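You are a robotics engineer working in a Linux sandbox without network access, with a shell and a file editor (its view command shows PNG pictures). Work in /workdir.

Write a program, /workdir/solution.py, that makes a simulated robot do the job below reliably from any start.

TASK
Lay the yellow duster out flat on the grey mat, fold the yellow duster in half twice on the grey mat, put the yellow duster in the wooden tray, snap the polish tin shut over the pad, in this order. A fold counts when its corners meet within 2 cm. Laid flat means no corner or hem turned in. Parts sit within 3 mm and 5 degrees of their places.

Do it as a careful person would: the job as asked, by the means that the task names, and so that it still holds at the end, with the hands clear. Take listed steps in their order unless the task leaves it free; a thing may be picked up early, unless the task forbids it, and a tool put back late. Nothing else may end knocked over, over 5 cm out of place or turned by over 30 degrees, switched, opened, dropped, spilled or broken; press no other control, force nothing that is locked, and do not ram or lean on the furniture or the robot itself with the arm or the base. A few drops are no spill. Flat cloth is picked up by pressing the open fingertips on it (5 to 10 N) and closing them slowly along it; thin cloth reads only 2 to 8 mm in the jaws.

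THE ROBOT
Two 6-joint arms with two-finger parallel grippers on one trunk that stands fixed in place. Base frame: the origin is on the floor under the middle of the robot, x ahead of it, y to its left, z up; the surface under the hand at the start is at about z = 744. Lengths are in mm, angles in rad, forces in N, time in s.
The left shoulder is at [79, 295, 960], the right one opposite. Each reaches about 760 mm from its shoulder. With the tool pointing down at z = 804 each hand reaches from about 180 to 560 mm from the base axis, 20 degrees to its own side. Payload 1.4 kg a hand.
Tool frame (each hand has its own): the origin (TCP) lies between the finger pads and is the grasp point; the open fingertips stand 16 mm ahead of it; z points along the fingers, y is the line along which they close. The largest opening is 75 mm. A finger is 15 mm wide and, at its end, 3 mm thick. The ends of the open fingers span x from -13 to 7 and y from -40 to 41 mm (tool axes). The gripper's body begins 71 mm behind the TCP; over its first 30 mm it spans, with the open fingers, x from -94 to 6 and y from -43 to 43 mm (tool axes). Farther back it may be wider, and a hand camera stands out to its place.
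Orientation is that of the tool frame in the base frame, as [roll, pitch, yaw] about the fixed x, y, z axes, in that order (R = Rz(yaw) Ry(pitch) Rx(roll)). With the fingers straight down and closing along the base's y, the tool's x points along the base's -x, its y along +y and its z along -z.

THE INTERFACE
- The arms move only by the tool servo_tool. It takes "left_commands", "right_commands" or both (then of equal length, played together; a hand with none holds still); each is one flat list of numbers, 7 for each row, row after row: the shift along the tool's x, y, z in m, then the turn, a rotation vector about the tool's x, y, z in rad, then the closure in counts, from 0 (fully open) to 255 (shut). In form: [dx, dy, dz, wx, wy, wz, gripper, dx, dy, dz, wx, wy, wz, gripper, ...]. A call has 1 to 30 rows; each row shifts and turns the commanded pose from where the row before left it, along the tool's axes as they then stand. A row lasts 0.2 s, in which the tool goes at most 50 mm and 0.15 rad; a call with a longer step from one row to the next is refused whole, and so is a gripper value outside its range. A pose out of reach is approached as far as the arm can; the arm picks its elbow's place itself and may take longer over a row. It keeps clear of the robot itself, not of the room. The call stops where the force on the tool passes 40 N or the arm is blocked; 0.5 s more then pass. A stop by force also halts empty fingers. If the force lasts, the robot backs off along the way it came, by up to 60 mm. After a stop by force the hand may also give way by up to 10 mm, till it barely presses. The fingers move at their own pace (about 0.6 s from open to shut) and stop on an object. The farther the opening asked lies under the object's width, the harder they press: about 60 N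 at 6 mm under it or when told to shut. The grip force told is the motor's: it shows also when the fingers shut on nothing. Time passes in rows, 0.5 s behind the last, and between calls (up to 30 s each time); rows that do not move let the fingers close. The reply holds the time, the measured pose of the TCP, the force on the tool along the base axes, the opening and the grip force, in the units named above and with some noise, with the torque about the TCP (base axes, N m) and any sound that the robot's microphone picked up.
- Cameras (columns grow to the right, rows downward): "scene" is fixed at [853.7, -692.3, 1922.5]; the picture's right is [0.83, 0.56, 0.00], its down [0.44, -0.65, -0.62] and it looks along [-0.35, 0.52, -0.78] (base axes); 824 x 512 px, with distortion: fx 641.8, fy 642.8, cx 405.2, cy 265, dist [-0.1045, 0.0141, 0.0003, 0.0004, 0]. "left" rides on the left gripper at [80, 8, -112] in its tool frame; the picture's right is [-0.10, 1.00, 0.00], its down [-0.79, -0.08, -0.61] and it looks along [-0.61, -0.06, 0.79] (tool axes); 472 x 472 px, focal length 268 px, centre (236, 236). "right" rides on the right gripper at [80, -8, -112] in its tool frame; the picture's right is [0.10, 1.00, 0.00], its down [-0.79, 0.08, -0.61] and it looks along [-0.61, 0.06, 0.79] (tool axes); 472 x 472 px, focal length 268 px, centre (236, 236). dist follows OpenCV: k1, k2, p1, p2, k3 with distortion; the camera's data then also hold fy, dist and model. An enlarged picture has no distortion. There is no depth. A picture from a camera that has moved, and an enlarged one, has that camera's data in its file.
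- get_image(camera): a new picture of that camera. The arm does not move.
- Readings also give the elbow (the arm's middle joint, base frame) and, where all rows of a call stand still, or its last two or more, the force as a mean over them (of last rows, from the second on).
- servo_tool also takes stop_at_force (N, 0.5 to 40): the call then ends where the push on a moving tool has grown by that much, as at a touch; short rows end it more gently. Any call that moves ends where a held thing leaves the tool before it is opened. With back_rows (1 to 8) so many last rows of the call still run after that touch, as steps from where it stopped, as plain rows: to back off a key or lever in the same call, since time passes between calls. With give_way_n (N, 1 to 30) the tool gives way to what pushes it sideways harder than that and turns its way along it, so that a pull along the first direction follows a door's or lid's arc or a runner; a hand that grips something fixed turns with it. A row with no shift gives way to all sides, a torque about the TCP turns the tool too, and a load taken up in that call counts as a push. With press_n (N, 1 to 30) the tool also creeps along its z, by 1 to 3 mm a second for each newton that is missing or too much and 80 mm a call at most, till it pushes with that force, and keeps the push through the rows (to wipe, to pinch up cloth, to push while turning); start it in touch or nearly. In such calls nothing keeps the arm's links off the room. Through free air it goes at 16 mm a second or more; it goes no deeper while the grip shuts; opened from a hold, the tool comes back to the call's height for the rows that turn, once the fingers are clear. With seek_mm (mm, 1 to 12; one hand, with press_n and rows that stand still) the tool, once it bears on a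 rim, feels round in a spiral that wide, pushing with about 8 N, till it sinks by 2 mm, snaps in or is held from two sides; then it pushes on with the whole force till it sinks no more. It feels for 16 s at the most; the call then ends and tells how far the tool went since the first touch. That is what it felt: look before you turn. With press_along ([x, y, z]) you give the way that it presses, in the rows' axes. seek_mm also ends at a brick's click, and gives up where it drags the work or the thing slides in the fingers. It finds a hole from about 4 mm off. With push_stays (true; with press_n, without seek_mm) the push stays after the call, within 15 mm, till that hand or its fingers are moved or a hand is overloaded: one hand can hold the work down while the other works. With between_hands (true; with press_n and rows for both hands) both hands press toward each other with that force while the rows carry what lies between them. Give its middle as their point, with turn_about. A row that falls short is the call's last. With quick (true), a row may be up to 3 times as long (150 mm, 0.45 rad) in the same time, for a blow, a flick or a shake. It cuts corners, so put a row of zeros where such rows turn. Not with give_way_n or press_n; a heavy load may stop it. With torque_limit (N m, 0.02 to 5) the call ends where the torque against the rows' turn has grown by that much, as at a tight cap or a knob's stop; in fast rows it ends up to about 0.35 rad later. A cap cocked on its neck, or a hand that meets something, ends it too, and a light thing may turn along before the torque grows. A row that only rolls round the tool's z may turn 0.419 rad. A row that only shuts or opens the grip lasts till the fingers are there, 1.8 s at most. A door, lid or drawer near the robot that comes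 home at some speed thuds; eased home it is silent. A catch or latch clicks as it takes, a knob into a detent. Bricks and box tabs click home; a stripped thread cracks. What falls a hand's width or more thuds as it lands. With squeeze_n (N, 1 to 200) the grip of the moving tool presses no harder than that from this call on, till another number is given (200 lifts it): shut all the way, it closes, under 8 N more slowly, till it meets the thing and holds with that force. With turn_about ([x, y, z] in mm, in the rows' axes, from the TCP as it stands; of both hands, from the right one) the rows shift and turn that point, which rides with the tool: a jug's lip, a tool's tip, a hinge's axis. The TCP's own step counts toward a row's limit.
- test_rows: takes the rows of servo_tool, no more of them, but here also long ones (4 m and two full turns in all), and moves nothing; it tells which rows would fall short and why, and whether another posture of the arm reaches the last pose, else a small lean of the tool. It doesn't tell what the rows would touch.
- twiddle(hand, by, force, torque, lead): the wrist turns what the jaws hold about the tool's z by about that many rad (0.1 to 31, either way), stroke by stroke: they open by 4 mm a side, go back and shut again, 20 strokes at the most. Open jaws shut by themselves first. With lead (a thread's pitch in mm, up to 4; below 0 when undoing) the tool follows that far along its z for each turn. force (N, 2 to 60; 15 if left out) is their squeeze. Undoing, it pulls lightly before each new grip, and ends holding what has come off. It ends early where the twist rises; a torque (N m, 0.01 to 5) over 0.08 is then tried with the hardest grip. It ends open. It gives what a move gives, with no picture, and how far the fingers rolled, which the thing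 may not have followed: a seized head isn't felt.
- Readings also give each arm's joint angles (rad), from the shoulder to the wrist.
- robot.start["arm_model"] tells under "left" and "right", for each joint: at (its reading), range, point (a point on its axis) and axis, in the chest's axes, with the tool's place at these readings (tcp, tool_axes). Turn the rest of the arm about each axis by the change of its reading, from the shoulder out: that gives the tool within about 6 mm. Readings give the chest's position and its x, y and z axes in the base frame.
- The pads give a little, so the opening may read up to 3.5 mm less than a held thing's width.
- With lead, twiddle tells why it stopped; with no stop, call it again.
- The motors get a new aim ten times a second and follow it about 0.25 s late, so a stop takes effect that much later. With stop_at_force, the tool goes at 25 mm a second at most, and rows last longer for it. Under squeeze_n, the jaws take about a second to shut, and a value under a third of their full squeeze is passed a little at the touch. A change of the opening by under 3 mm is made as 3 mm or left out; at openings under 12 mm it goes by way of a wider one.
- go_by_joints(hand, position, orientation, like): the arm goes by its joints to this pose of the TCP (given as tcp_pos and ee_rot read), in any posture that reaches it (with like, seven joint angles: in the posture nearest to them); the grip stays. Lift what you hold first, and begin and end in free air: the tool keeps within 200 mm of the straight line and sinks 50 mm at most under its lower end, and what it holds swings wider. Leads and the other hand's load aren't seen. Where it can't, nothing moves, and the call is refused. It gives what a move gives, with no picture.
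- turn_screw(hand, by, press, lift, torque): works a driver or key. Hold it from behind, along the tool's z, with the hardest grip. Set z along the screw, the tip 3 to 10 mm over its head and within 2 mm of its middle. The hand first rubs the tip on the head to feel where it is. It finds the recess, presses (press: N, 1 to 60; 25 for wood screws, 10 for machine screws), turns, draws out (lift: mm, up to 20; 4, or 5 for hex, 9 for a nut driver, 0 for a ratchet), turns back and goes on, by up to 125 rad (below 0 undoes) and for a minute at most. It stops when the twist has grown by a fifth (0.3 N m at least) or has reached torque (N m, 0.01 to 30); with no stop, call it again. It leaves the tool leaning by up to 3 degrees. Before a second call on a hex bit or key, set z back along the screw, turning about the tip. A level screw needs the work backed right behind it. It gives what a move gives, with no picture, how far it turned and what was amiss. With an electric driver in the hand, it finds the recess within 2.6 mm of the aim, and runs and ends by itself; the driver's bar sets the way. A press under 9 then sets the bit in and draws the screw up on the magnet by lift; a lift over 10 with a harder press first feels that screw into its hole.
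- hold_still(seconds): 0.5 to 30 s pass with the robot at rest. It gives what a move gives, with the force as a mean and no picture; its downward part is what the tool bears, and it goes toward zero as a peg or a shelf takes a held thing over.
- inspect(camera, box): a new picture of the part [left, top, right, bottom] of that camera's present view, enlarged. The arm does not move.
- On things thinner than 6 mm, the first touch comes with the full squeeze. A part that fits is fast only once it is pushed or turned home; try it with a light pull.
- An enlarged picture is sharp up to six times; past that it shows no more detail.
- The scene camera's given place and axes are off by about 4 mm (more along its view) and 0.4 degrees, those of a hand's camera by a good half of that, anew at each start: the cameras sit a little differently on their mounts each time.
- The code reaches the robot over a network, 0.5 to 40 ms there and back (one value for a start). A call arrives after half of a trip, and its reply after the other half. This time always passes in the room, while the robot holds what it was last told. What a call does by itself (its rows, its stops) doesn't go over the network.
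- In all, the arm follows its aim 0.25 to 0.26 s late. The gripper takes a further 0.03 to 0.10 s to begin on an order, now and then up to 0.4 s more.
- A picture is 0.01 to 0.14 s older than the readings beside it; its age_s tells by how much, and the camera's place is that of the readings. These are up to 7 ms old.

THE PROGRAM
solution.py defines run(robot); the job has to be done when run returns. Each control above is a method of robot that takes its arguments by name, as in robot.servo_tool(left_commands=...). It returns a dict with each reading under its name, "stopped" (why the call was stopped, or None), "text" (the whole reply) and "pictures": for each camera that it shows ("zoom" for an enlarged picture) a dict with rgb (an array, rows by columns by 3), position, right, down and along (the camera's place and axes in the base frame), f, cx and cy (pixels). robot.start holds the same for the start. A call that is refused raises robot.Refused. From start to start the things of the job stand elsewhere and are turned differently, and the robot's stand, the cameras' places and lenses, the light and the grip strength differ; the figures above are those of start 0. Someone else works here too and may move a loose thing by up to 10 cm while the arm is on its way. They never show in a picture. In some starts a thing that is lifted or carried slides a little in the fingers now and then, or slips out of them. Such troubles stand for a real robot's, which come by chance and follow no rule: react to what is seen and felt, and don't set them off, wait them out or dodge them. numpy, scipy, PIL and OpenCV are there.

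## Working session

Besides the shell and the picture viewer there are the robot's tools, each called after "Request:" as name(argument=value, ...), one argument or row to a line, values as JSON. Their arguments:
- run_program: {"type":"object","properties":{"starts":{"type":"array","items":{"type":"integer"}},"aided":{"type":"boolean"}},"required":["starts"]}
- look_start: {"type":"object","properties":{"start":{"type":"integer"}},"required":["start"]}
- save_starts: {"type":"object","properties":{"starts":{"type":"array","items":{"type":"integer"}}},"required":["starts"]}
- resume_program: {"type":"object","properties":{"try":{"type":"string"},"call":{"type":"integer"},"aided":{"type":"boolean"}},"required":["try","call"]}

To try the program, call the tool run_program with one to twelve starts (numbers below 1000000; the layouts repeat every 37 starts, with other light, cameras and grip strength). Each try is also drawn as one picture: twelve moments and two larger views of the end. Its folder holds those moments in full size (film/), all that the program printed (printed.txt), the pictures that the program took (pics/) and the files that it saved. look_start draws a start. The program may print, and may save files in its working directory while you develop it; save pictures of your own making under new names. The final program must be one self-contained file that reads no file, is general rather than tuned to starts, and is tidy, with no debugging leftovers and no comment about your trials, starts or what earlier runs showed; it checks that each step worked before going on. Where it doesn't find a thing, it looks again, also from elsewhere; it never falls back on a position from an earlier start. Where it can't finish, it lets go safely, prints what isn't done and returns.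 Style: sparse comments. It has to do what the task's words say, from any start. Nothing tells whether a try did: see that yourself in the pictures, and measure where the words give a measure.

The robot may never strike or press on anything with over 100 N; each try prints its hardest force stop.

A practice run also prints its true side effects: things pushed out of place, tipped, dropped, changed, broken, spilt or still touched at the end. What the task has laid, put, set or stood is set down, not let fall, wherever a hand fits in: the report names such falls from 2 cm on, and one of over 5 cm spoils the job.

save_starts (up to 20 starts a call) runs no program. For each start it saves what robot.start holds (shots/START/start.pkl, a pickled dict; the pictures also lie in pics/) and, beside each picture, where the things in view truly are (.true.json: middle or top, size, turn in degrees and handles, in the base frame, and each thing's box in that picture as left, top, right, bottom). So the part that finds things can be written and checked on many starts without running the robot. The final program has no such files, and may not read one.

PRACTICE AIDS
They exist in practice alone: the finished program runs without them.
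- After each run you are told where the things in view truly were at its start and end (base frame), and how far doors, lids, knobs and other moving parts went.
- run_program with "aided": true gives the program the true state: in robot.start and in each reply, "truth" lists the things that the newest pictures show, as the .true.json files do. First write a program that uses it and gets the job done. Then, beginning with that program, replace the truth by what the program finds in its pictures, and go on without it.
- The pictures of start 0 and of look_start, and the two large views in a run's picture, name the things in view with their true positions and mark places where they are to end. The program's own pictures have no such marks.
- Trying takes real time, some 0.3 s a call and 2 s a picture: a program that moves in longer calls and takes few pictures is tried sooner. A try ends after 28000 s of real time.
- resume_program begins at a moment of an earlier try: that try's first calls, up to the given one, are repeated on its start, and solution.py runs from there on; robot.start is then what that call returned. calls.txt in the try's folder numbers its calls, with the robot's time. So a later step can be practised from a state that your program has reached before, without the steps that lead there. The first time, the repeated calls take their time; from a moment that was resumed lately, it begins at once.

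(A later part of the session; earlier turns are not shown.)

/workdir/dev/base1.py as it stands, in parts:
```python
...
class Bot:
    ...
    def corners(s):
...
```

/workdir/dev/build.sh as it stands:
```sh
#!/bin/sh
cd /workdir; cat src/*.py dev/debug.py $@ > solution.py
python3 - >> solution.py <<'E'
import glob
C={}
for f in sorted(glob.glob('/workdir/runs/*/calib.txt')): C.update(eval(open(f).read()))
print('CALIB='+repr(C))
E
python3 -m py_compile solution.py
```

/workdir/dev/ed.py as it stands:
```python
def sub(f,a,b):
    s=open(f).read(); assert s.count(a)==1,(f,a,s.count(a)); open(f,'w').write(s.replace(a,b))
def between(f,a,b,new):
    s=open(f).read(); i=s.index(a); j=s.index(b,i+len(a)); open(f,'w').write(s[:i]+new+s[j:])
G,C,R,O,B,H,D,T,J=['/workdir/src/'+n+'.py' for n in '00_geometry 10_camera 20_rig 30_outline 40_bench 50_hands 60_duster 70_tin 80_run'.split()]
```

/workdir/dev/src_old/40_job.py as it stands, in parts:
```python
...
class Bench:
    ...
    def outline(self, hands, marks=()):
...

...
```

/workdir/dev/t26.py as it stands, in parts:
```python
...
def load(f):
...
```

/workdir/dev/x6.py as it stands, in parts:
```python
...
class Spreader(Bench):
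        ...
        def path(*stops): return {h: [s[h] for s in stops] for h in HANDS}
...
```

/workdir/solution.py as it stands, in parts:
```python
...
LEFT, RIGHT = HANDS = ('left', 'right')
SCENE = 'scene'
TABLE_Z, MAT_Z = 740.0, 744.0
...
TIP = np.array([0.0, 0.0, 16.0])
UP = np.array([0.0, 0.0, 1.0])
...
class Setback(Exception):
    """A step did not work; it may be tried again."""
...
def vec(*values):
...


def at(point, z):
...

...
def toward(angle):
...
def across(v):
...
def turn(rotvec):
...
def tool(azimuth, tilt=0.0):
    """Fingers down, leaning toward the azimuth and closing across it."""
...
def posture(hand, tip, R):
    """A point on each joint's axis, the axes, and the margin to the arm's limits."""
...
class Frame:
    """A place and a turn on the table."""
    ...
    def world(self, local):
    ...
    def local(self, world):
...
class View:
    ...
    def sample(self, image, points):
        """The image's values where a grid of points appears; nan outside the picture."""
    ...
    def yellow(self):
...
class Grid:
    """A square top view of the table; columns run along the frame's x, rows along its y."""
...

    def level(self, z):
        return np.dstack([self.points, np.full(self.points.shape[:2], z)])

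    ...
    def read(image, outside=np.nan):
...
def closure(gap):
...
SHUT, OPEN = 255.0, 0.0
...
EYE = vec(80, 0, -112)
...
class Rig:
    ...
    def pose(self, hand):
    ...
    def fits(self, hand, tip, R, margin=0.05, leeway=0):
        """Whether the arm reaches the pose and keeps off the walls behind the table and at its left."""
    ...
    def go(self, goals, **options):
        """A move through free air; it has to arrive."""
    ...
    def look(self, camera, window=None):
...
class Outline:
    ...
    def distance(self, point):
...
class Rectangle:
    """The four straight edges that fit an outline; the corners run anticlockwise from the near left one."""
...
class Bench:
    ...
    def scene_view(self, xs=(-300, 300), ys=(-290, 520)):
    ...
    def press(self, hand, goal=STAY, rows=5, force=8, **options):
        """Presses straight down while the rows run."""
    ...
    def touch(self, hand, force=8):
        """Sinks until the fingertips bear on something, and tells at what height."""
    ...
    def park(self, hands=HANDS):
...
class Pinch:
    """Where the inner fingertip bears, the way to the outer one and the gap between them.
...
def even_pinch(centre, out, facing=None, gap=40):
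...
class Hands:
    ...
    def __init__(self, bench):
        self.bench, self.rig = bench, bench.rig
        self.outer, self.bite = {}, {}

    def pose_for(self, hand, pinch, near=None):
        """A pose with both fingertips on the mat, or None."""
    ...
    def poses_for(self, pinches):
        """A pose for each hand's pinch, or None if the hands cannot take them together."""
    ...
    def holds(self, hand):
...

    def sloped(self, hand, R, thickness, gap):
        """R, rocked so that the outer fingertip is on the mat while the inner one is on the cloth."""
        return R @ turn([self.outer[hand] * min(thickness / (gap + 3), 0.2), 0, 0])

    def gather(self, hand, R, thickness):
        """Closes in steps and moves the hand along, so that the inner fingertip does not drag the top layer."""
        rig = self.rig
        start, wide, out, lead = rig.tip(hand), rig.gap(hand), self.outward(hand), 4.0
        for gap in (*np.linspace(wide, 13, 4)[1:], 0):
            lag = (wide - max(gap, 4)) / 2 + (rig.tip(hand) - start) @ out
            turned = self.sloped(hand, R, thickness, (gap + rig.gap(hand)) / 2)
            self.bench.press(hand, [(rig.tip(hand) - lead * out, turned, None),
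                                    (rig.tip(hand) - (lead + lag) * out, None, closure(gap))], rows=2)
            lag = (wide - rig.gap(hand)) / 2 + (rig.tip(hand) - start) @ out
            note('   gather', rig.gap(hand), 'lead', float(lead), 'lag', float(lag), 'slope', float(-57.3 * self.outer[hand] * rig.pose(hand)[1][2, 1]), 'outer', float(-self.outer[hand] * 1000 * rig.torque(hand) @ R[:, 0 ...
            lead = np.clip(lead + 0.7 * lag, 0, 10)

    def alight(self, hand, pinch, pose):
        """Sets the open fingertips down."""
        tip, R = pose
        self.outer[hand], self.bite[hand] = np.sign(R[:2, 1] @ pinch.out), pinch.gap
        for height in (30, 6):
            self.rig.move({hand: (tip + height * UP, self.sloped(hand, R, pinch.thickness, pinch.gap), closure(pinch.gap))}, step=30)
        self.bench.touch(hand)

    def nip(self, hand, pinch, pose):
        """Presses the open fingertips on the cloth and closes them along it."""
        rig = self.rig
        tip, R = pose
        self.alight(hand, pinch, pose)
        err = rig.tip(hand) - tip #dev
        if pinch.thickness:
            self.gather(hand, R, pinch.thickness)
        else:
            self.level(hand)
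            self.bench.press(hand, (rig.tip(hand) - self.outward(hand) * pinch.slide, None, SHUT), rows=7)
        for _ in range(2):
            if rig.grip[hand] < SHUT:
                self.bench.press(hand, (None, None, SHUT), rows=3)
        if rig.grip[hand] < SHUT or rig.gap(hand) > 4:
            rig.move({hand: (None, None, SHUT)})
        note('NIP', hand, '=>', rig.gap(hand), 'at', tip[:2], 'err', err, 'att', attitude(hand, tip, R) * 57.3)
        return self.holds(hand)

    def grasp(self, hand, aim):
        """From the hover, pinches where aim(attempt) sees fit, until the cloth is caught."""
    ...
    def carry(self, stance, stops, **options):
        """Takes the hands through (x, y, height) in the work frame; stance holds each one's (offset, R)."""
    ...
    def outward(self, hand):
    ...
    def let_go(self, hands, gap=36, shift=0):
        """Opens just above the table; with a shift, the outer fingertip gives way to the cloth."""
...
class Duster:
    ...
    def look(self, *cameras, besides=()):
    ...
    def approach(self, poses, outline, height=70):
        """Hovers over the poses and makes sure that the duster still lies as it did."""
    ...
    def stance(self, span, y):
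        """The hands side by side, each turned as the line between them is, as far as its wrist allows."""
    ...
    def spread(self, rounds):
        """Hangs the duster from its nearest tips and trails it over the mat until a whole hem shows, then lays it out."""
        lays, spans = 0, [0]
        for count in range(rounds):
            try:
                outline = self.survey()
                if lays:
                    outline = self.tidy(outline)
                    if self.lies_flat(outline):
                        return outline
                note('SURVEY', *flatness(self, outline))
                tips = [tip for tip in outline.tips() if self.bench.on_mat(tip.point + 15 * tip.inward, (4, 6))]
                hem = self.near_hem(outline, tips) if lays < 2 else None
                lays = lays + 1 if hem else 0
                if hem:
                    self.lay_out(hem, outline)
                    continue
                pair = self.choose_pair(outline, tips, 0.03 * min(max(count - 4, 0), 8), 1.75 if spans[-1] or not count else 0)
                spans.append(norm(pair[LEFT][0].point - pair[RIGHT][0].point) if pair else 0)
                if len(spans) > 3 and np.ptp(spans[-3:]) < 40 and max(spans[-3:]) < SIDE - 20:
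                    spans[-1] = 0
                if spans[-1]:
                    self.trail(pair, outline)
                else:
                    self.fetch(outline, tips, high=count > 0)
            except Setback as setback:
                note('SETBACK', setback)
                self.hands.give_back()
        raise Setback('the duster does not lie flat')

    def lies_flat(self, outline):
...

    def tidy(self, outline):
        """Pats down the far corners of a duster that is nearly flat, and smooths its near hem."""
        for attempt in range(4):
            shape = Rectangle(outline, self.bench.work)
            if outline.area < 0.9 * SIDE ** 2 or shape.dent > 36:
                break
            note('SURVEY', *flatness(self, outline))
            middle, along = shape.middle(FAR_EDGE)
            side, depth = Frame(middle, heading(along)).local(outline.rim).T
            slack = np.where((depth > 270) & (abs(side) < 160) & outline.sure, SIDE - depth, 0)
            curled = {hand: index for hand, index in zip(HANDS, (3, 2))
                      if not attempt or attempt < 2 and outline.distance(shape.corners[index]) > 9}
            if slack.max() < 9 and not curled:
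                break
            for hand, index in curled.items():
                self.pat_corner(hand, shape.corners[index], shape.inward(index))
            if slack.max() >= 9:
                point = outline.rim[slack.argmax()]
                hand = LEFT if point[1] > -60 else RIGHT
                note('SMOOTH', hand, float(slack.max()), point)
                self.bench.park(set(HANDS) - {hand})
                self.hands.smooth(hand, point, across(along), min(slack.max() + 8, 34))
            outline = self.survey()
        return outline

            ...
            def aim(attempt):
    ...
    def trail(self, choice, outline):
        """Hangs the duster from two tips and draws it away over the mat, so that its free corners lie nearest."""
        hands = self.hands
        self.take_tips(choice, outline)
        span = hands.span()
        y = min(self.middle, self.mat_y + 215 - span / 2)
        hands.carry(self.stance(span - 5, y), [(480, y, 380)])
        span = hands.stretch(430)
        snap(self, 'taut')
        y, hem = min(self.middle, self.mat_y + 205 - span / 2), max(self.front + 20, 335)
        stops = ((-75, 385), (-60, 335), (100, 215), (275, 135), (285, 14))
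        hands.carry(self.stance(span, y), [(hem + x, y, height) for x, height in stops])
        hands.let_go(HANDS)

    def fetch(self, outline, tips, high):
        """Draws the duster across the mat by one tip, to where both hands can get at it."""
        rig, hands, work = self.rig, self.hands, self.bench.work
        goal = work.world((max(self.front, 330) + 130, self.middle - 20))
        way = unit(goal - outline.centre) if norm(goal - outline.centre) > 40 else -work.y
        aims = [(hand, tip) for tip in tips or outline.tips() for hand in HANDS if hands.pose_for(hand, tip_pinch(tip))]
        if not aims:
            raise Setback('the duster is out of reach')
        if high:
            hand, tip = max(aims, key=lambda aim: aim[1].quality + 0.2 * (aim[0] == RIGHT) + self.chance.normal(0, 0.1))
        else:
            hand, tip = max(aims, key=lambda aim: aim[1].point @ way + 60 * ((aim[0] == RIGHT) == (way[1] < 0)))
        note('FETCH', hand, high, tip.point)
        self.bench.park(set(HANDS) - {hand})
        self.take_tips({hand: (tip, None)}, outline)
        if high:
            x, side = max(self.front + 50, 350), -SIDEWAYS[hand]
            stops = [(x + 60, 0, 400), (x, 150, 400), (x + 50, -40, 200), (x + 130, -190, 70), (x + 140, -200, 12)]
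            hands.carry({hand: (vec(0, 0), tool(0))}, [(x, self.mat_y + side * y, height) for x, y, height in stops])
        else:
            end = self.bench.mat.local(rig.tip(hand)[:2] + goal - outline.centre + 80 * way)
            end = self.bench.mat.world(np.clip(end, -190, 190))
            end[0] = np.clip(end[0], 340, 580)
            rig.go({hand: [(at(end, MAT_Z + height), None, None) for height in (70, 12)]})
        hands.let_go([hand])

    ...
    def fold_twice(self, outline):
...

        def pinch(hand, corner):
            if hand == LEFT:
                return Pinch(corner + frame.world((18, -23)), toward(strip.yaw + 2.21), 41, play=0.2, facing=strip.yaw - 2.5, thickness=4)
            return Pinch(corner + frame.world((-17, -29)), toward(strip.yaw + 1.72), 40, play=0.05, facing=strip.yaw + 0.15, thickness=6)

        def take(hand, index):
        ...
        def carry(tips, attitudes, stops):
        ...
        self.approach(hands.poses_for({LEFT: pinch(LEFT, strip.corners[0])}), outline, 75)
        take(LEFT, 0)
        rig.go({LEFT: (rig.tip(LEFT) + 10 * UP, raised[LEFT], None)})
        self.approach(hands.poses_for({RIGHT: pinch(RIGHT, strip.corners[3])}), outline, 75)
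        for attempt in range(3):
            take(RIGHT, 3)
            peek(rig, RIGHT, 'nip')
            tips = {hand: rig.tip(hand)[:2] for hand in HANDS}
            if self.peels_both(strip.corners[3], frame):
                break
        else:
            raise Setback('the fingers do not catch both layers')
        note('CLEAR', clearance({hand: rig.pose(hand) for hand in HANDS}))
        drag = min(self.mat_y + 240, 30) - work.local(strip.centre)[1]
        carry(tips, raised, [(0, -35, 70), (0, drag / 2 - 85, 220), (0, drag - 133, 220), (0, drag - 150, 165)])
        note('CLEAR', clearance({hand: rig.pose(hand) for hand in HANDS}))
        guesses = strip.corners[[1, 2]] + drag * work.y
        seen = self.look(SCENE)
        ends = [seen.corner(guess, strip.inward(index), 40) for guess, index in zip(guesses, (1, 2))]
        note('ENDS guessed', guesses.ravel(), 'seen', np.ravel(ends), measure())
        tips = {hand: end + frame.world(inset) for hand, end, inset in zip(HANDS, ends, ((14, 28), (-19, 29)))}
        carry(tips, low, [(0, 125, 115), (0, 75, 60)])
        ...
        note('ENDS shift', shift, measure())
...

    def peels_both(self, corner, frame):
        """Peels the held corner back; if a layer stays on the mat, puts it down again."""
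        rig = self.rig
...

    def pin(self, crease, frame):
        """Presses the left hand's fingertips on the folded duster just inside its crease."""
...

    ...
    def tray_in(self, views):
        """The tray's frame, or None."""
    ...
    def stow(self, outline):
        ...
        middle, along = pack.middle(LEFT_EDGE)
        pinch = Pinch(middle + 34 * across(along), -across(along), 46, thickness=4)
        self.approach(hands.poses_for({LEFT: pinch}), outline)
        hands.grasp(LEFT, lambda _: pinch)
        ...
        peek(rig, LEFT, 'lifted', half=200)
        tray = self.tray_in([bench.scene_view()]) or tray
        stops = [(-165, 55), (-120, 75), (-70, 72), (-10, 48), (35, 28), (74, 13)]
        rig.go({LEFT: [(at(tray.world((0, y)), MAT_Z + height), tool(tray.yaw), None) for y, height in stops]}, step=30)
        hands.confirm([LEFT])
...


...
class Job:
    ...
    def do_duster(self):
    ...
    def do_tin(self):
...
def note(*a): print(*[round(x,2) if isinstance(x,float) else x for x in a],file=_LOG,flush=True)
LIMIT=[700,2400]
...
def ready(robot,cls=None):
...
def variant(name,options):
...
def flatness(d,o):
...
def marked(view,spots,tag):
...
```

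```bash
cd /workdir; cat src/70_tin.py; sed -n 60,153p src/00_geometry.py
```

```text
# ---------------------------------------------------------------- the polish tin

class Round:
    """An upright round thing; its colour shows on its top and as far as the skirt reaches down from it."""

    def __init__(self, name, radius, height, colour, skirt=0):
        self.name, self.radius, self.height, self.colour, self.skirt = name, radius, height, colour, skirt

    def match(self, view, guess, top, reach, cell, band):
        """The place within reach of the guess where the thing's outline shows best, and how well (at most 1)."""
        eye = view.position
        shrink = (eye[2] - top) / (eye[2] - top + self.skirt)
        foot = (eye[:2] - guess) * (1 - shrink)
        small = Grid(Frame((0, 0), 0), cell * np.ceil((self.radius + norm(foot) + band) / cell), cell)
        beyond = np.min([np.linalg.norm(small.points - share * foot, axis=2) - self.radius * (1 + share * (shrink - 1))
                         for share in np.linspace(0, 1, 7)], axis=0)
        kernel = (np.clip(-beyond / cell, -0.5, 0.5) * (abs(beyond) < band)).astype(np.float32)
        kernel /= 2 * np.where(kernel > 0, kernel[kernel > 0].sum(), -kernel[kernel < 0].sum())
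        grid = Grid(Frame(guess, 0), reach + small.ticks[-1], cell)
        signs = np.where(view.hidden & ~self.colour(view), 0, 2.0 * self.colour(view) - 1)
        score = cv2.matchTemplate(np.nan_to_num(view.sample(signs, grid.level(top))), kernel, cv2.TM_CCORR)
        _, best, _, cells = cv2.minMaxLoc(score)
        return grid.place(np.add(cells, len(kernel) // 2)), best

    def locate(self, view, guess, foot=TABLE_Z, reach=120):
        """The thing's centre, and how well it shows there."""
        top = foot + self.height
        centre, _ = self.match(view, guess, top, reach, 2, 14)
        centre, _ = self.match(view, centre, top, 10, 1, 8)
        note('  locate', self.name, *self.match(view, centre, top, 4, 0.25, 5))
        return self.match(view, centre, top, 4, 0.25, 5)


POLISH_LEVEL, SHUT_LEVEL = 26, 35
PAD = Round('pad', 18.3, 17, View.cream, 4)
PAD_IN_TIN = Round('pad', 18.3, POLISH_LEVEL + 17, View.cream, 4)
HELD_PAD = Round('pad', 17.5, 17, lambda view: view.cream(-0.35), 15)
LID = Round('lid', 27.8, 13, View.crimson, 13)
TIN = Round('tin', 24.6, 46, View.inside_tin)


class Tin:
    """Putting the pad into the tin and the lid on it, with the left hand."""

    def __init__(self, bench):
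        self.bench, self.rig = bench, bench.rig
        self.sag, self.taken_from, self.holds_tried = 0.0, None, []

    def find(self, *things):
        """Where these things stand."""
        bench, rig = self.bench, self.rig
        best = {thing: (None, 0.28) for thing in things}
        for spot, height in (((-170, 410), 420), ((-90, 480), 380), ((-150, 250), 380), ((60, 450), 440), ((0, 100), 440)):
            rig.go({LEFT: bench.overlook(LEFT, bench.mat.world(spot), height)}, rest=1)
            view = rig.look(LEFT)
            keep(self, 'over', view)
            for thing in things:
                best[thing] = max(best[thing], thing.locate(view, bench.mat.world(spot), reach=260), key=lambda found: found[1])
            if all(score > 0.55 for _, score in best.values()):
                break
        for thing, (place, _) in best.items():
            if place is None:
                raise Setback(f'the {thing.name} is not in sight')
        return [place for place, _ in best.values()]

    def orientation(self, place, goal, opening):
        """A hold that suits both places and leaves the fingers the most room beside the first."""
        rig = self.rig
        view = rig.look(LEFT)
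        taken = ~(view.green() | view.grey())

        def crowding(azimuth):
            spots = [at(Frame(place, azimuth).world((ahead, side * (opening / 2 + out))), TABLE_Z + 14)
                     for ahead in (-8, 3, 14) for side in (-1, 1) for out in (0, 5, 10, 20)]
            return np.nanmean(np.r_[view.sample(taken, np.array([spots]))[0], 0])

        def repeats(azimuth):
            return sum(norm(place - spot) < 15 and abs(azimuth - old) < 0.35 for spot, old in self.holds_tried)

        costs = {azimuth: 8 * crowding(azimuth) + 0.4 * abs(azimuth - bearing(LEFT, place)) + repeats(azimuth)
                 for azimuth in np.arange(-1.9, 1.9, 0.1)}
        options = itertools.product(costs, np.arange(-0.4, 0.75, 0.1), (0, 10))
        for azimuth, tilt, leeway in sorted(options, key=lambda o: costs[o[0]] + 4 * abs(o[1]) + o[2]):
            R = tool(azimuth, tilt)
            if all(rig.fits(LEFT, tip, R, leeway=leeway) for point in (place, goal)
                   for tip in (at(point, TABLE_Z), at(point, TABLE_Z + 85), self.beside(point, TABLE_Z + 108, R))):
                note('orientation', azimuth, tilt, leeway)
                self.holds_tried.append((place, azimuth))
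                return R
        raise Setback('the tin or its parts are out of reach')

    def beside(self, place, z, R):
        """Where the fingertips, and what they hold, do not hide the place from the hand's camera."""
        return at(place + unit(-R[:2, 0]) * max(45 + 100 * R[2, 0], 0), z)

    def close_look(self, thing, place, R, foot=TABLE_Z):
        """Hovers beside the thing until it is seen to stay where it is."""
        rig = self.rig
        for _ in range(4):
            over = self.beside(place, max(foot + thing.height + 62, TABLE_Z + 85), R)
            if not rig.fits(LEFT, over, R, 0, 14):
                break
            rig.go({LEFT: (over, R, None)}, rest=1)
            view = rig.look(LEFT)
            keep(self, thing.name, view)
            before, (place, score) = place, thing.locate(view, place, foot)
            if score < 0.45:
                break
            if norm(place - before) < 15:
                return place, view
        raise Setback(f'the {thing.name} is not where it was')

    def pick(self, thing, place, R, opening, rise, squeeze):
        """Takes a thing from the table; tells where its foot's middle lies from the fingertips."""
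        rig = self.rig
        rig.move({LEFT: (None, None, closure(opening))})
        place, _ = self.close_look(thing, place, R)
        rig.go({LEFT: [(at(place, TABLE_Z + 60), R, None), (at(place, TABLE_Z + 26), R, None)]}, step=30)
        rig.settle({LEFT: (at(place, TABLE_Z + 8), R, None)}, 1)
        table = self.bench.touch(LEFT)
        note('touch', thing.name, rig.tip(LEFT), rig.force(LEFT), place)
        if table > TABLE_Z + 7:
            raise Setback(f'the fingers do not get round the {thing.name}')
        rig.settle({LEFT: (at(place, table + rise), R, None)}, 1)
        rig.move({LEFT: (None, None, SHUT)}, rows=2, squeeze_n=squeeze)
        self.sag, self.taken_from = table - TABLE_Z, rig.pose(LEFT)
        self.confirm(thing)
        note('held', thing.name, rig.gap(LEFT), at(place, table) - rig.tip(LEFT))
        return at(place, table) - rig.tip(LEFT)

    def confirm(self, thing):
        if not -14 < self.rig.gap(LEFT) - 2 * thing.radius < 6:
            raise Setback(f'the {thing.name} is not in the fingers')

    def in_hand(self, thing, offset, view):
        """How far the held thing is seen from the offset at which it was taken, in the tool's axes."""
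        tip, R = self.rig.pose(LEFT)
        centre, score = thing.locate(view, (tip + offset)[:2], (tip + offset)[2], 24)
        return at(centre - (tip + offset)[:2], 0) @ R * (score > 0.25)

    def bring_over(self, thing, offset, tin, R, level):
        """Brings the held thing's foot over the tin, to this level."""
        for height in (TIN.height + 18, level):
            self.rig.settle({LEFT: (at(tin, TABLE_Z + self.sag + height) - offset, R, None)}, 0.7)
        self.confirm(thing)

    def release(self, gap):
        rig = self.rig
        rig.move({LEFT: (None, None, closure(gap))}, rows=2)
        rig.go({LEFT: (rig.tip(LEFT) + 50 * UP, None, None)}, step=22)
        self.taken_from = None

    def put_pad(self):
        """Lets the pad go in the tin's mouth, which is too narrow for the fingers to open in."""
        rig = self.rig
        pad, tin = self.find(PAD, TIN)
        R = self.orientation(pad, tin, 58)
        if norm(pad - tin) > 30:
            offset = self.pick(PAD, pad, R, 58, 8, 10)
            rig.go({LEFT: (at(rig.tip(LEFT), TABLE_Z + 85), R, None)}, step=30)
            tin, view = self.close_look(TIN, tin, R)
            self.confirm(PAD)
            offset += at(R @ (self.in_hand(HELD_PAD, offset, view) / 2 - [1.3, 0, 0]), 0)
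            self.bring_over(PAD, offset, tin, R, TIN.height + 2.5 + offset[2])
            note('PAD down', rig.tip(LEFT), rig.force(LEFT), lidstate(R, 'round pad'))
            under, score = TIN.locate(rig.look(LEFT), tin, reach=20)
            if score < 0.25 or norm(under - tin) > 9:
                raise Setback('the tin is not under the pad')
            self.release(50)
        tin, view = self.close_look(TIN, tin, R)
        pad, score = PAD_IN_TIN.locate(view, tin, reach=30)
        note('PAD in', lidstate(R, 'round pad'), score)
        if score < 0.5 or norm(pad - tin) > 10:
            raise Setback('the pad does not lie in the tin')

    def put_lid(self):
        rig = self.rig
        lid, tin = self.find(LID, PAD_IN_TIN)
        R = self.orientation(lid, tin, FULL_GAP)
        offset = self.pick(LID, lid, R, FULL_GAP, 2, 200)
        seen = self.in_hand(LID, offset, rig.look(LEFT))
        rig.go({LEFT: (at(rig.tip(LEFT), TABLE_Z + 85), R, None)}, step=30)
        tin, view = self.close_look(TIN, tin, R)
        self.confirm(LID)
        note('in hand', seen, self.in_hand(LID, offset, view))
        if norm(self.in_hand(LID, offset, view) - seen) > 3.5:
            raise Setback('the lid has slid in the fingers')
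        offset += at(R @ [0.6, seen[1] / 2, 0], 0)
        self.bring_over(LID, offset, tin, R, TIN.height + 5)
        note('LID over', rig.tip(LEFT), lidstate(R))
        for force in (6, 13, 20):
            self.bench.press(LEFT, rows=7, force=force)
            level = rig.tip(LEFT)[2] + offset[2] - self.sag - TABLE_Z
            note('LID', force, 'level', float(level), rig.force(LEFT), lidstate(R))
            if level < SHUT_LEVEL + 3:
                break
        if not SHUT_LEVEL - 8 < level < SHUT_LEVEL + 6:
            raise Setback('the lid does not go onto the tin')
        self.release(FULL_GAP)
        self.press_home(tin, R)

    def press_home(self, tin, R):
        """Presses on the lid's middle; its height tells whether it is home."""
        rig = self.rig
        lid, _ = self.close_look(LID, tin, R, TABLE_Z + SHUT_LEVEL)
        top = TABLE_Z + self.sag + SHUT_LEVEL + LID.height
        rig.go({LEFT: (at(lid, top + 40), R, closure(24))}, step=30)
        rig.settle({LEFT: (at(lid, top + 12), R, None)}, 1)
        self.bench.touch(LEFT)
        self.bench.press(LEFT, rows=8, force=30)
        proud = rig.tip(LEFT)[2] - top
        note('LID pressed', float(proud), rig.force(LEFT), lidstate(R))
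        rig.go({LEFT: (at(lid, top + 70), R, None)}, step=25)
        if not -11 < proud < -0.5:
            raise Setback('the lid does not sit on the tin')

    def give_back(self):
        """Sets down whatever is still held where it was taken from."""
        rig = self.rig
        if self.taken_from and rig.gap(LEFT) > 15:
            tip, R = self.taken_from
            high = max(rig.tip(LEFT)[2], TABLE_Z + 85 * (norm((tip - rig.tip(LEFT))[:2]) > 10))
            rig.go({LEFT: [(at(rig.tip(LEFT), high), None, None), (at(tip, high), R, None), (tip + 14 * UP, R, None)]}, step=30)
            self.bench.touch(LEFT, 5)
            self.release(min(rig.gap(LEFT) + 24, FULL_GAP))
        self.taken_from = None
        rig.move({LEFT: (at(rig.tip(LEFT), max(rig.tip(LEFT)[2], 860)), None, None)})
        self.bench.park([LEFT])


    return (angle + period / 2) % period - period / 2


def turn(rotvec):
    return cv2.Rodrigues(np.asarray(rotvec, float))[0]


def turn_between(R0, R1):
    return Rotation.from_matrix(R0.T @ R1).as_rotvec()


def tool(azimuth, tilt=0.0):
    """Fingers down, leaning toward the azimuth and closing across it."""
    return turn([0, 0, azimuth]) @ turn([0, np.pi - tilt, 0])


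def bearing(hand, point):
    return heading(point[:2] - ARM_BASE[hand][:2])


def attitude(hand, tip, R):
    """R as a lean (a level rotation vector) and an azimuth within half a turn of the arm's bearing."""
    lean = unit(np.cross(-UP, R[:, 2])) * np.arccos(np.clip(-R[2, 2], -1, 1))
    ahead = bearing(hand, tip)
    return vec(lean[0], lean[1], ahead + wrap(heading(-turn(-lean) @ R[:, 0]) - ahead))


def from_attitude(angles):
    return turn(at(angles, 0)) @ tool(angles[2])


def posture(hand, tip, R):
    """A point on each joint's axis, the axes, and the margin to the arm's limits."""
    upper, fore, link = 264.0, 252.2, 74.0
    wrist = tip - R @ (TIP + [44, 0, 166.3])
    swing = bearing(hand, wrist)
    plane = turn([0, 0, swing])
    out, hinge = plane[:, 0], plane[:, 1]
    M = plane.T @ R
    pitch = np.arctan2(M[0, 2], M[2, 2]) % (2 * np.pi)
    yaw, roll = np.arcsin(np.clip(-M[1, 2], -1, 1)), np.arctan2(M[1, 0], M[1, 1])
    shoulder = ARM_BASE[hand] + 20 * out
    knuckle = wrist - link * (np.sin(pitch) * out + np.cos(pitch) * UP)
    span = knuckle - shoulder
    bend = np.arccos(np.clip((span @ span - upper ** 2 - fore ** 2) / (2 * upper * fore), -1, 1))
    lift = np.arctan2(span @ out, span[2]) - np.arctan2(fore * np.sin(bend), upper + fore * np.cos(bend))
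    elbow = shoulder + upper * (np.sin(lift) * out + np.cos(lift) * UP)
    bend += 0.2402
    margin = min((upper + fore - 4 - norm(span)) / 200, 2.06 - lift, lift + 1.536, 3.054 - bend,
                 1.536 - abs(pitch - lift - bend), 1.536 - abs(yaw), 2.06 - abs(roll), 1.45 - abs(swing),
                 (norm((wrist - shoulder)[:2]) - 70) / 100)
    points = [ARM_BASE[hand], shoulder, elbow, knuckle, wrist, wrist]
    axes = [UP, hinge, hinge, hinge, np.cos(pitch) * out - np.sin(pitch) * UP, R[:, 2]]
    return points, axes, margin


def balls(hand, tip, R):
    """Centres and radii of balls that hold the hand and the forearm."""
    _, _, elbow, knuckle, wrist, _ = posture(hand, tip, R)[0]
    parts = np.array([(-5, 0, -35, 32), (-44, 0, -120, 68), (65, 0, -130, 42), (-44, 0, -180, 52)], float)
    arm = [knuckle + share * (elbow - knuckle) for share in (0, 0.25, 0.5, 0.75, 1)]
    return np.vstack([tip + parts[:, :3] @ R.T, arm]), np.r_[parts[:, 3], [52] * len(arm)]


def clearance(poses):
    """The room between the two arms."""
    (left, left_radii), (right, right_radii) = (balls(hand, *poses[hand][:2]) for hand in HANDS)
    return (np.linalg.norm(left[:, None] - right, axis=2) - left_radii[:, None] - right_radii).min()


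def with_offsets(hand, tip, R, offsets):
    """The pose that results from turning each joint by its offset."""
    points, axes, _ = posture(hand, tip, R)
    for point, axis, offset in reversed(list(zip(points, axes, offsets))):
        step = turn(axis * offset)
        tip, R = point + step @ (tip - point), step @ R
    return tip, R


class Frame:
    """A place and a turn on the table."""

    def __init__(self, origin, yaw):
        self.origin, self.yaw = np.array(origin[:2], float), float(yaw)
        self.x = toward(yaw)
        self.y = across(self.x)

    def world(self, local):
        return self.origin + np.asarray(local, float) @ np.array([self.x, self.y])

    def local(self, world):
        return (np.asarray(world, float)[..., :2] - self.origin) @ np.array([self.x, self.y]).T
```

```bash
cd /workdir; cp -r src src_050; python3 - <<'E'
import sys; sys.path.insert(0,'dev')
from ed import *
between(H,"    def gather(self","    def alight(",'''    def gather(self, hand, thickness):
        """Closes in steps, rocking and moving the hand so that the inner fingertip pins the layers and stays put."""
        rig = self.rig
        (start, R), wide, out, lead = rig.pose(hand), rig.gap(hand), self.outward(hand), 3.0
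        R = self.sloped(hand, R, -thickness, wide)
        for gap in (*np.linspace(wide, 13, 4)[1:], 0):
            lag = (wide - max(gap, 4)) / 2 + (rig.tip(hand) - start) @ out
            turned = self.sloped(hand, R, thickness, (gap + rig.gap(hand)) / 2)
            self.bench.press(hand, [(rig.tip(hand) - lead * out, turned, None),
                                    (rig.tip(hand) - (lead + lag) * out, None, closure(gap))], rows=2, force=self.force)
            lag = (wide - rig.gap(hand)) / 2 + (rig.tip(hand) - start) @ out
            uneven = self.uneven(hand, TIP)
            note('   gather', rig.gap(hand), 'lead', float(lead), 'lag', float(lag), 'slope', float(-57.3 * self.outer[hand] * rig.pose(hand)[1][2, 1]), 'outer', float(-self.outer[hand] * uneven))
            R = R @ turn([0.012 * np.clip(uneven - 0.2 * self.outer[hand], -1, 1), 0, 0])
            lead = np.clip(lead + 0.5 * lag, 0, 6)

''')
between(H,"    def level(self","    def sloped(",'''    def uneven(self, hand, about=np.zeros(3)):
        """From -1 to 1, which fingertip bears the load."""
        rig = self.rig
        R, force = rig.pose(hand)[1], rig.force(hand)
        torque = 1000 * rig.torque(hand) - np.cross(R @ about, force)
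        return torque @ R[:, 0] / max(force[2], 6) / (rig.gap(hand) / 2 + 3)

    def level(self, hand, force=8):
        """Rocks the hand until both fingertips bear alike."""
        last = 0
        for _ in range(5):
            R, uneven = self.rig.pose(hand)[1], self.uneven(hand)
            note('   uneven', float(uneven), 'slope', float(57.3 * R[2, 1]), 'outer', float(-self.outer[hand] * uneven), float(-57.3 * self.outer[hand] * R[2, 1]))
            if abs(uneven) < 0.5:
                return
            crossed = last * uneven < 0
            rock = np.sign(uneven) * (0.011 if crossed else 0.022)
            self.bench.press(hand, (None, R @ turn([rock, 0, 0]), None), rows=2, force=force)
            if crossed:
                return
            last = uneven

''')
sub(H,"turn([self.outer[hand] * min(thickness / (gap + 3), 0.2), 0, 0])","turn([self.outer[hand] * np.clip(thickness / (gap + 3), -0.2, 0.2), 0, 0])")
sub(H,"""        if pinch.thickness:
            self.gather(hand, R, pinch.thickness)
        else:
            self.level(hand)
""","""        self.level(hand, self.force if pinch.thickness else 8)
        if pinch.thickness:
            self.gather(hand, pinch.thickness)
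        else:
""")
sub(H,"        self.bench.touch(hand)\n\n    def nip","        self.bench.touch(hand, self.force if pinch.thickness else 8)\n\n    def nip")
sub(H,"        self.outer, self.bite = {}, {}\n","        self.outer, self.bite = {}, {}\n        self.force = variant('force', [8, 14])\n")

# trail
sub(D,'''        stops = ((-75, 385), (-60, 335), (100, 215), (275, 135), (285, 14))
        hands.carry(self.stance(span, y), [(hem + x, y, height) for x, height in stops])
        hands.let_go(HANDS)
''','''        stance, stops = self.stance(span, y), np.array([(-75, 385), (-60, 335), (100, 215), (275, 135), (285, 14)])
        hands.carry(stance, [(hem + x, y, height) for x, height in stops])
        length = hem + 285 - (self.look(SCENE, *HANDS).rim @ self.bench.work.x).min()
        note('TRAILED', float(length))
        if length < 210:
            stops = np.maximum(np.vstack([(240, 330), stops]) * (max(length, 110) + 70) / 350, [-60, 14])
            hands.carry(stance, [(hem + x, y, height) for x, height in stops])
        hands.let_go(HANDS)
''')
sub(D,"key=lambda aim: aim[1].quality + 0.2 * (aim[0] == RIGHT) + self.chance.normal(0, 0.1))",
      "key=lambda aim: aim[1].quality + 0.2 * (aim[0] == RIGHT) - aim[1].point[0] / 500\n                            + self.chance.normal(0, 0.1))")

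# fold 2
sub(D,'''        def pinch(hand, corner):
            if hand == LEFT:
                return Pinch(corner + frame.world((18, -23)), toward(strip.yaw + 2.21), 41, play=0.2, facing=strip.yaw - 2.5, thickness=4)
            return Pinch(corner + frame.world((-17, -29)), toward(strip.yaw + 1.72), 40, play=0.05, facing=strip.yaw + 0.15, thickness=6)
''','''        bite = variant('bite', [29, 36])

        def pinch(hand, corner):
            if hand == LEFT:
                return Pinch(corner + frame.world((18, -23)), toward(strip.yaw + 2.21), 41, play=0.2, facing=strip.yaw - 2.5, thickness=3)
            return Pinch(corner + frame.world((-17, -bite)), toward(strip.yaw + 1.72), bite + 10, play=0.05, facing=strip.yaw + 0.15, thickness=3)
''')
sub(D,"            if self.peels_both(strip.corners[3], frame):","            if self.peels_both(frame):")
sub(D,"[(0, -35, 70), (0, drag / 2 - 85, 220)","[(0, -70, 90), (0, drag / 2 - 85, 220)")
sub(D,"((14, 28), (-19, 29)))}","((14, 19), (-19, bite - 9)))}")
between(D,"    def peels_both(","    def pin(",'''    def peels_both(self, frame):
        """Peels the held end back; if a layer stays on the mat, the right hand puts its corner down again."""
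        rig, hands = self.rig, self.hands
        tips = {hand: rig.tip(hand)[:2] for hand in HANDS}

        def lead(*stops):
            rig.go({hand: [(at(tip + y * frame.y, MAT_Z + height), None, None) for y, height in stops]
                    for hand, tip in tips.items()}, step=30, rest=1)

        lead((-22, 28), (-65, 50))
        view = rig.look(RIGHT)
        bared = Grid(Frame(rig.tip(RIGHT)[:2] + frame.world((-12, 66)), frame.yaw), 36, 2).level(MAT_Z + 2)
        left = np.nanmean(view.sample(view.yellow(), bared))
        marked(view, bared, f'peel {left:.2f}')
        if left < 0.06 and hands.holds(RIGHT):
            return True
        lead((-20, 32), (5, 18), (3, 8))
        hands.let_go([RIGHT], 30, 14)
        return False

''')
# stow
sub(D,"        pinch = Pinch(middle + 34 * across(along), -across(along), 46, thickness=4)\n","        bite = variant('stowbite', [22, 32])\n        pinch = Pinch(middle + bite * across(along), -across(along), bite + 11, thickness=5)\n")
sub(D,"        tray = self.tray_in([bench.scene_view()]) or tray\n        stops = [(-165, 55), (-120, 75), (-70, 72), (-10, 48), (35, 28), (74, 13)]\n",
      "        tray = self.tray_in([bench.scene_view()]) or tray\n        stops = [(-165, 55), (-120, 75), (-70, 72), (-10, 48), (35, 28), (106 - bite, 13)]\n")
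s=open(D).read().rstrip('\n')+'''
        if AGAIN.pop():
            self.retrieve(outline)
            raise Setback('again')

    def retrieve(self, outline):
        """Lifts the duster out of the tray by its top layer and trails it onto the mat."""
        hands, work = self.hands, self.bench.work
        pinch = even_pinch(outline.centre - 30 * work.x, work.y)
        self.approach(hands.poses_for({LEFT: pinch}), outline, 90)
        hands.grasp(LEFT, lambda _: pinch)
        x, y = work.local(pinch.centre)
        near = max(self.front, 330) + 110
        stops = [(x, y, 60), (x, y - 30, 200), (near, y - 90, 400), (near, self.mat_y + 130, 400), (near, self.mat_y + 90, 200),
                 (near, self.mat_y + 10, 70), (near, self.mat_y, 14)]
        hands.carry({LEFT: (vec(0, 0), tool(work.yaw))}, stops)
        hands.let_go([LEFT])


'''
open(D,'w').write(s)
# outside view, logged only
sub(D,'''                    if self.lies_flat(outline):
                        return outline
''','''                    if self.lies_flat(outline):
                        self.from_outside(outline)
                        return outline
''')
sub(D,"    def tidy(self, outline):",'''    def from_outside(self, outline):
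        """Adds a view from the left, in which a corner that stands up is cut short."""
        rig, work = self.rig, self.bench.work
        corner = at(Rectangle(outline, work).corners[3], MAT_Z)
        for azimuth in np.arange(-1.4, 0, 0.15):
            R, sight = tool(work.yaw + azimuth, 0.5), tool(work.yaw + azimuth, 0.8)[:, 2]
            tip = corner + sight * 250 / sight[2] - R @ (EYE - TIP)
            if rig.fits(LEFT, tip, R):
                rig.go({LEFT: (tip, R, OPEN)}, rest=1)
                seen = self.look(LEFT, besides=outline.views)
                note('OUTSIDE', float(azimuth), [round(seen.distance(c), 1) for c in Rectangle(seen, work).corners], *flatness(self, seen))
                return seen

    def tidy(self, outline):''')
E
cat > dev/x9.py <<'E'
ROUNDS,TIMES=10,2
AGAIN=[False,True]
def main(robot):
    LIMIT[:]=[1100,1500]
    j=Job.__new__(Job); j.bench=ready(robot); j.done=0
    try: j.do_duster()
    except Setback as e: note('GAVE UP',e); j.bench.park()
    if TIN_TOO: j.do_tin()
TIN_TOO=False
E
sh dev/build.sh dev/x9.py; python3 -m pyflakes solution.py 2>/dev/null | head; python3 - <<'E'
import sys; sys.path.insert(0,'/workdir')
import solution as S, numpy as np
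class R: pass
for c in ((650,60),(690,10),(640,145),(705,-30)):
    for az in np.arange(-1.4,0,.15):
        Rm,s=S.tool(az,.5),S.tool(az,.8)[:,2]; tip=S.at(c,744)+s*250/s[2]-Rm@(S.EYE-S.TIP)
        if S.posture('left',tip,Rm)[2]>.05: print(c,round(az,2),tip.round()); break
E
```

```text
(650, 60) -0.95 [577. 162. 920.]
(640, 145) -0.95 [567. 247. 920.]
```

```bash
cd /workdir; python3 - <<'E'
import sys; sys.path.insert(0,'dev')
from ed import *
sub(D,"        for azimuth in np.arange(-1.4, 0, 0.15):\n","        for azimuth, height in itertools.product(np.arange(-1.4, 0, 0.15), (250, 190)):\n")
sub(D,"corner + sight * 250 / sight[2]","corner + sight * height / sight[2]")
E
sh dev/build.sh dev/x9.py; cat > dev/und.py <<'E'
import ast,builtins,sys
t=ast.parse(open(sys.argv[1] if len(sys.argv)>1 else '/workdir/solution.py').read()); d=set(dir(builtins))
for n in ast.walk(t):
    if isinstance(n,(ast.FunctionDef,ast.ClassDef)): d.add(n.name)
    elif isinstance(n,ast.Name) and isinstance(n.ctx,ast.Store): d.add(n.id)
    elif isinstance(n,ast.arg): d.add(n.arg)
    elif isinstance(n,ast.alias): d.add((n.asname or n.name).split('.')[0])
    elif isinstance(n,ast.ExceptHandler) and n.name: d.add(n.name)
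print('undefined',{n.id for n in ast.walk(t) if isinstance(n,ast.Name) and n.id not in d})
E
python3 dev/und.py
```

```text
undefined set()
```

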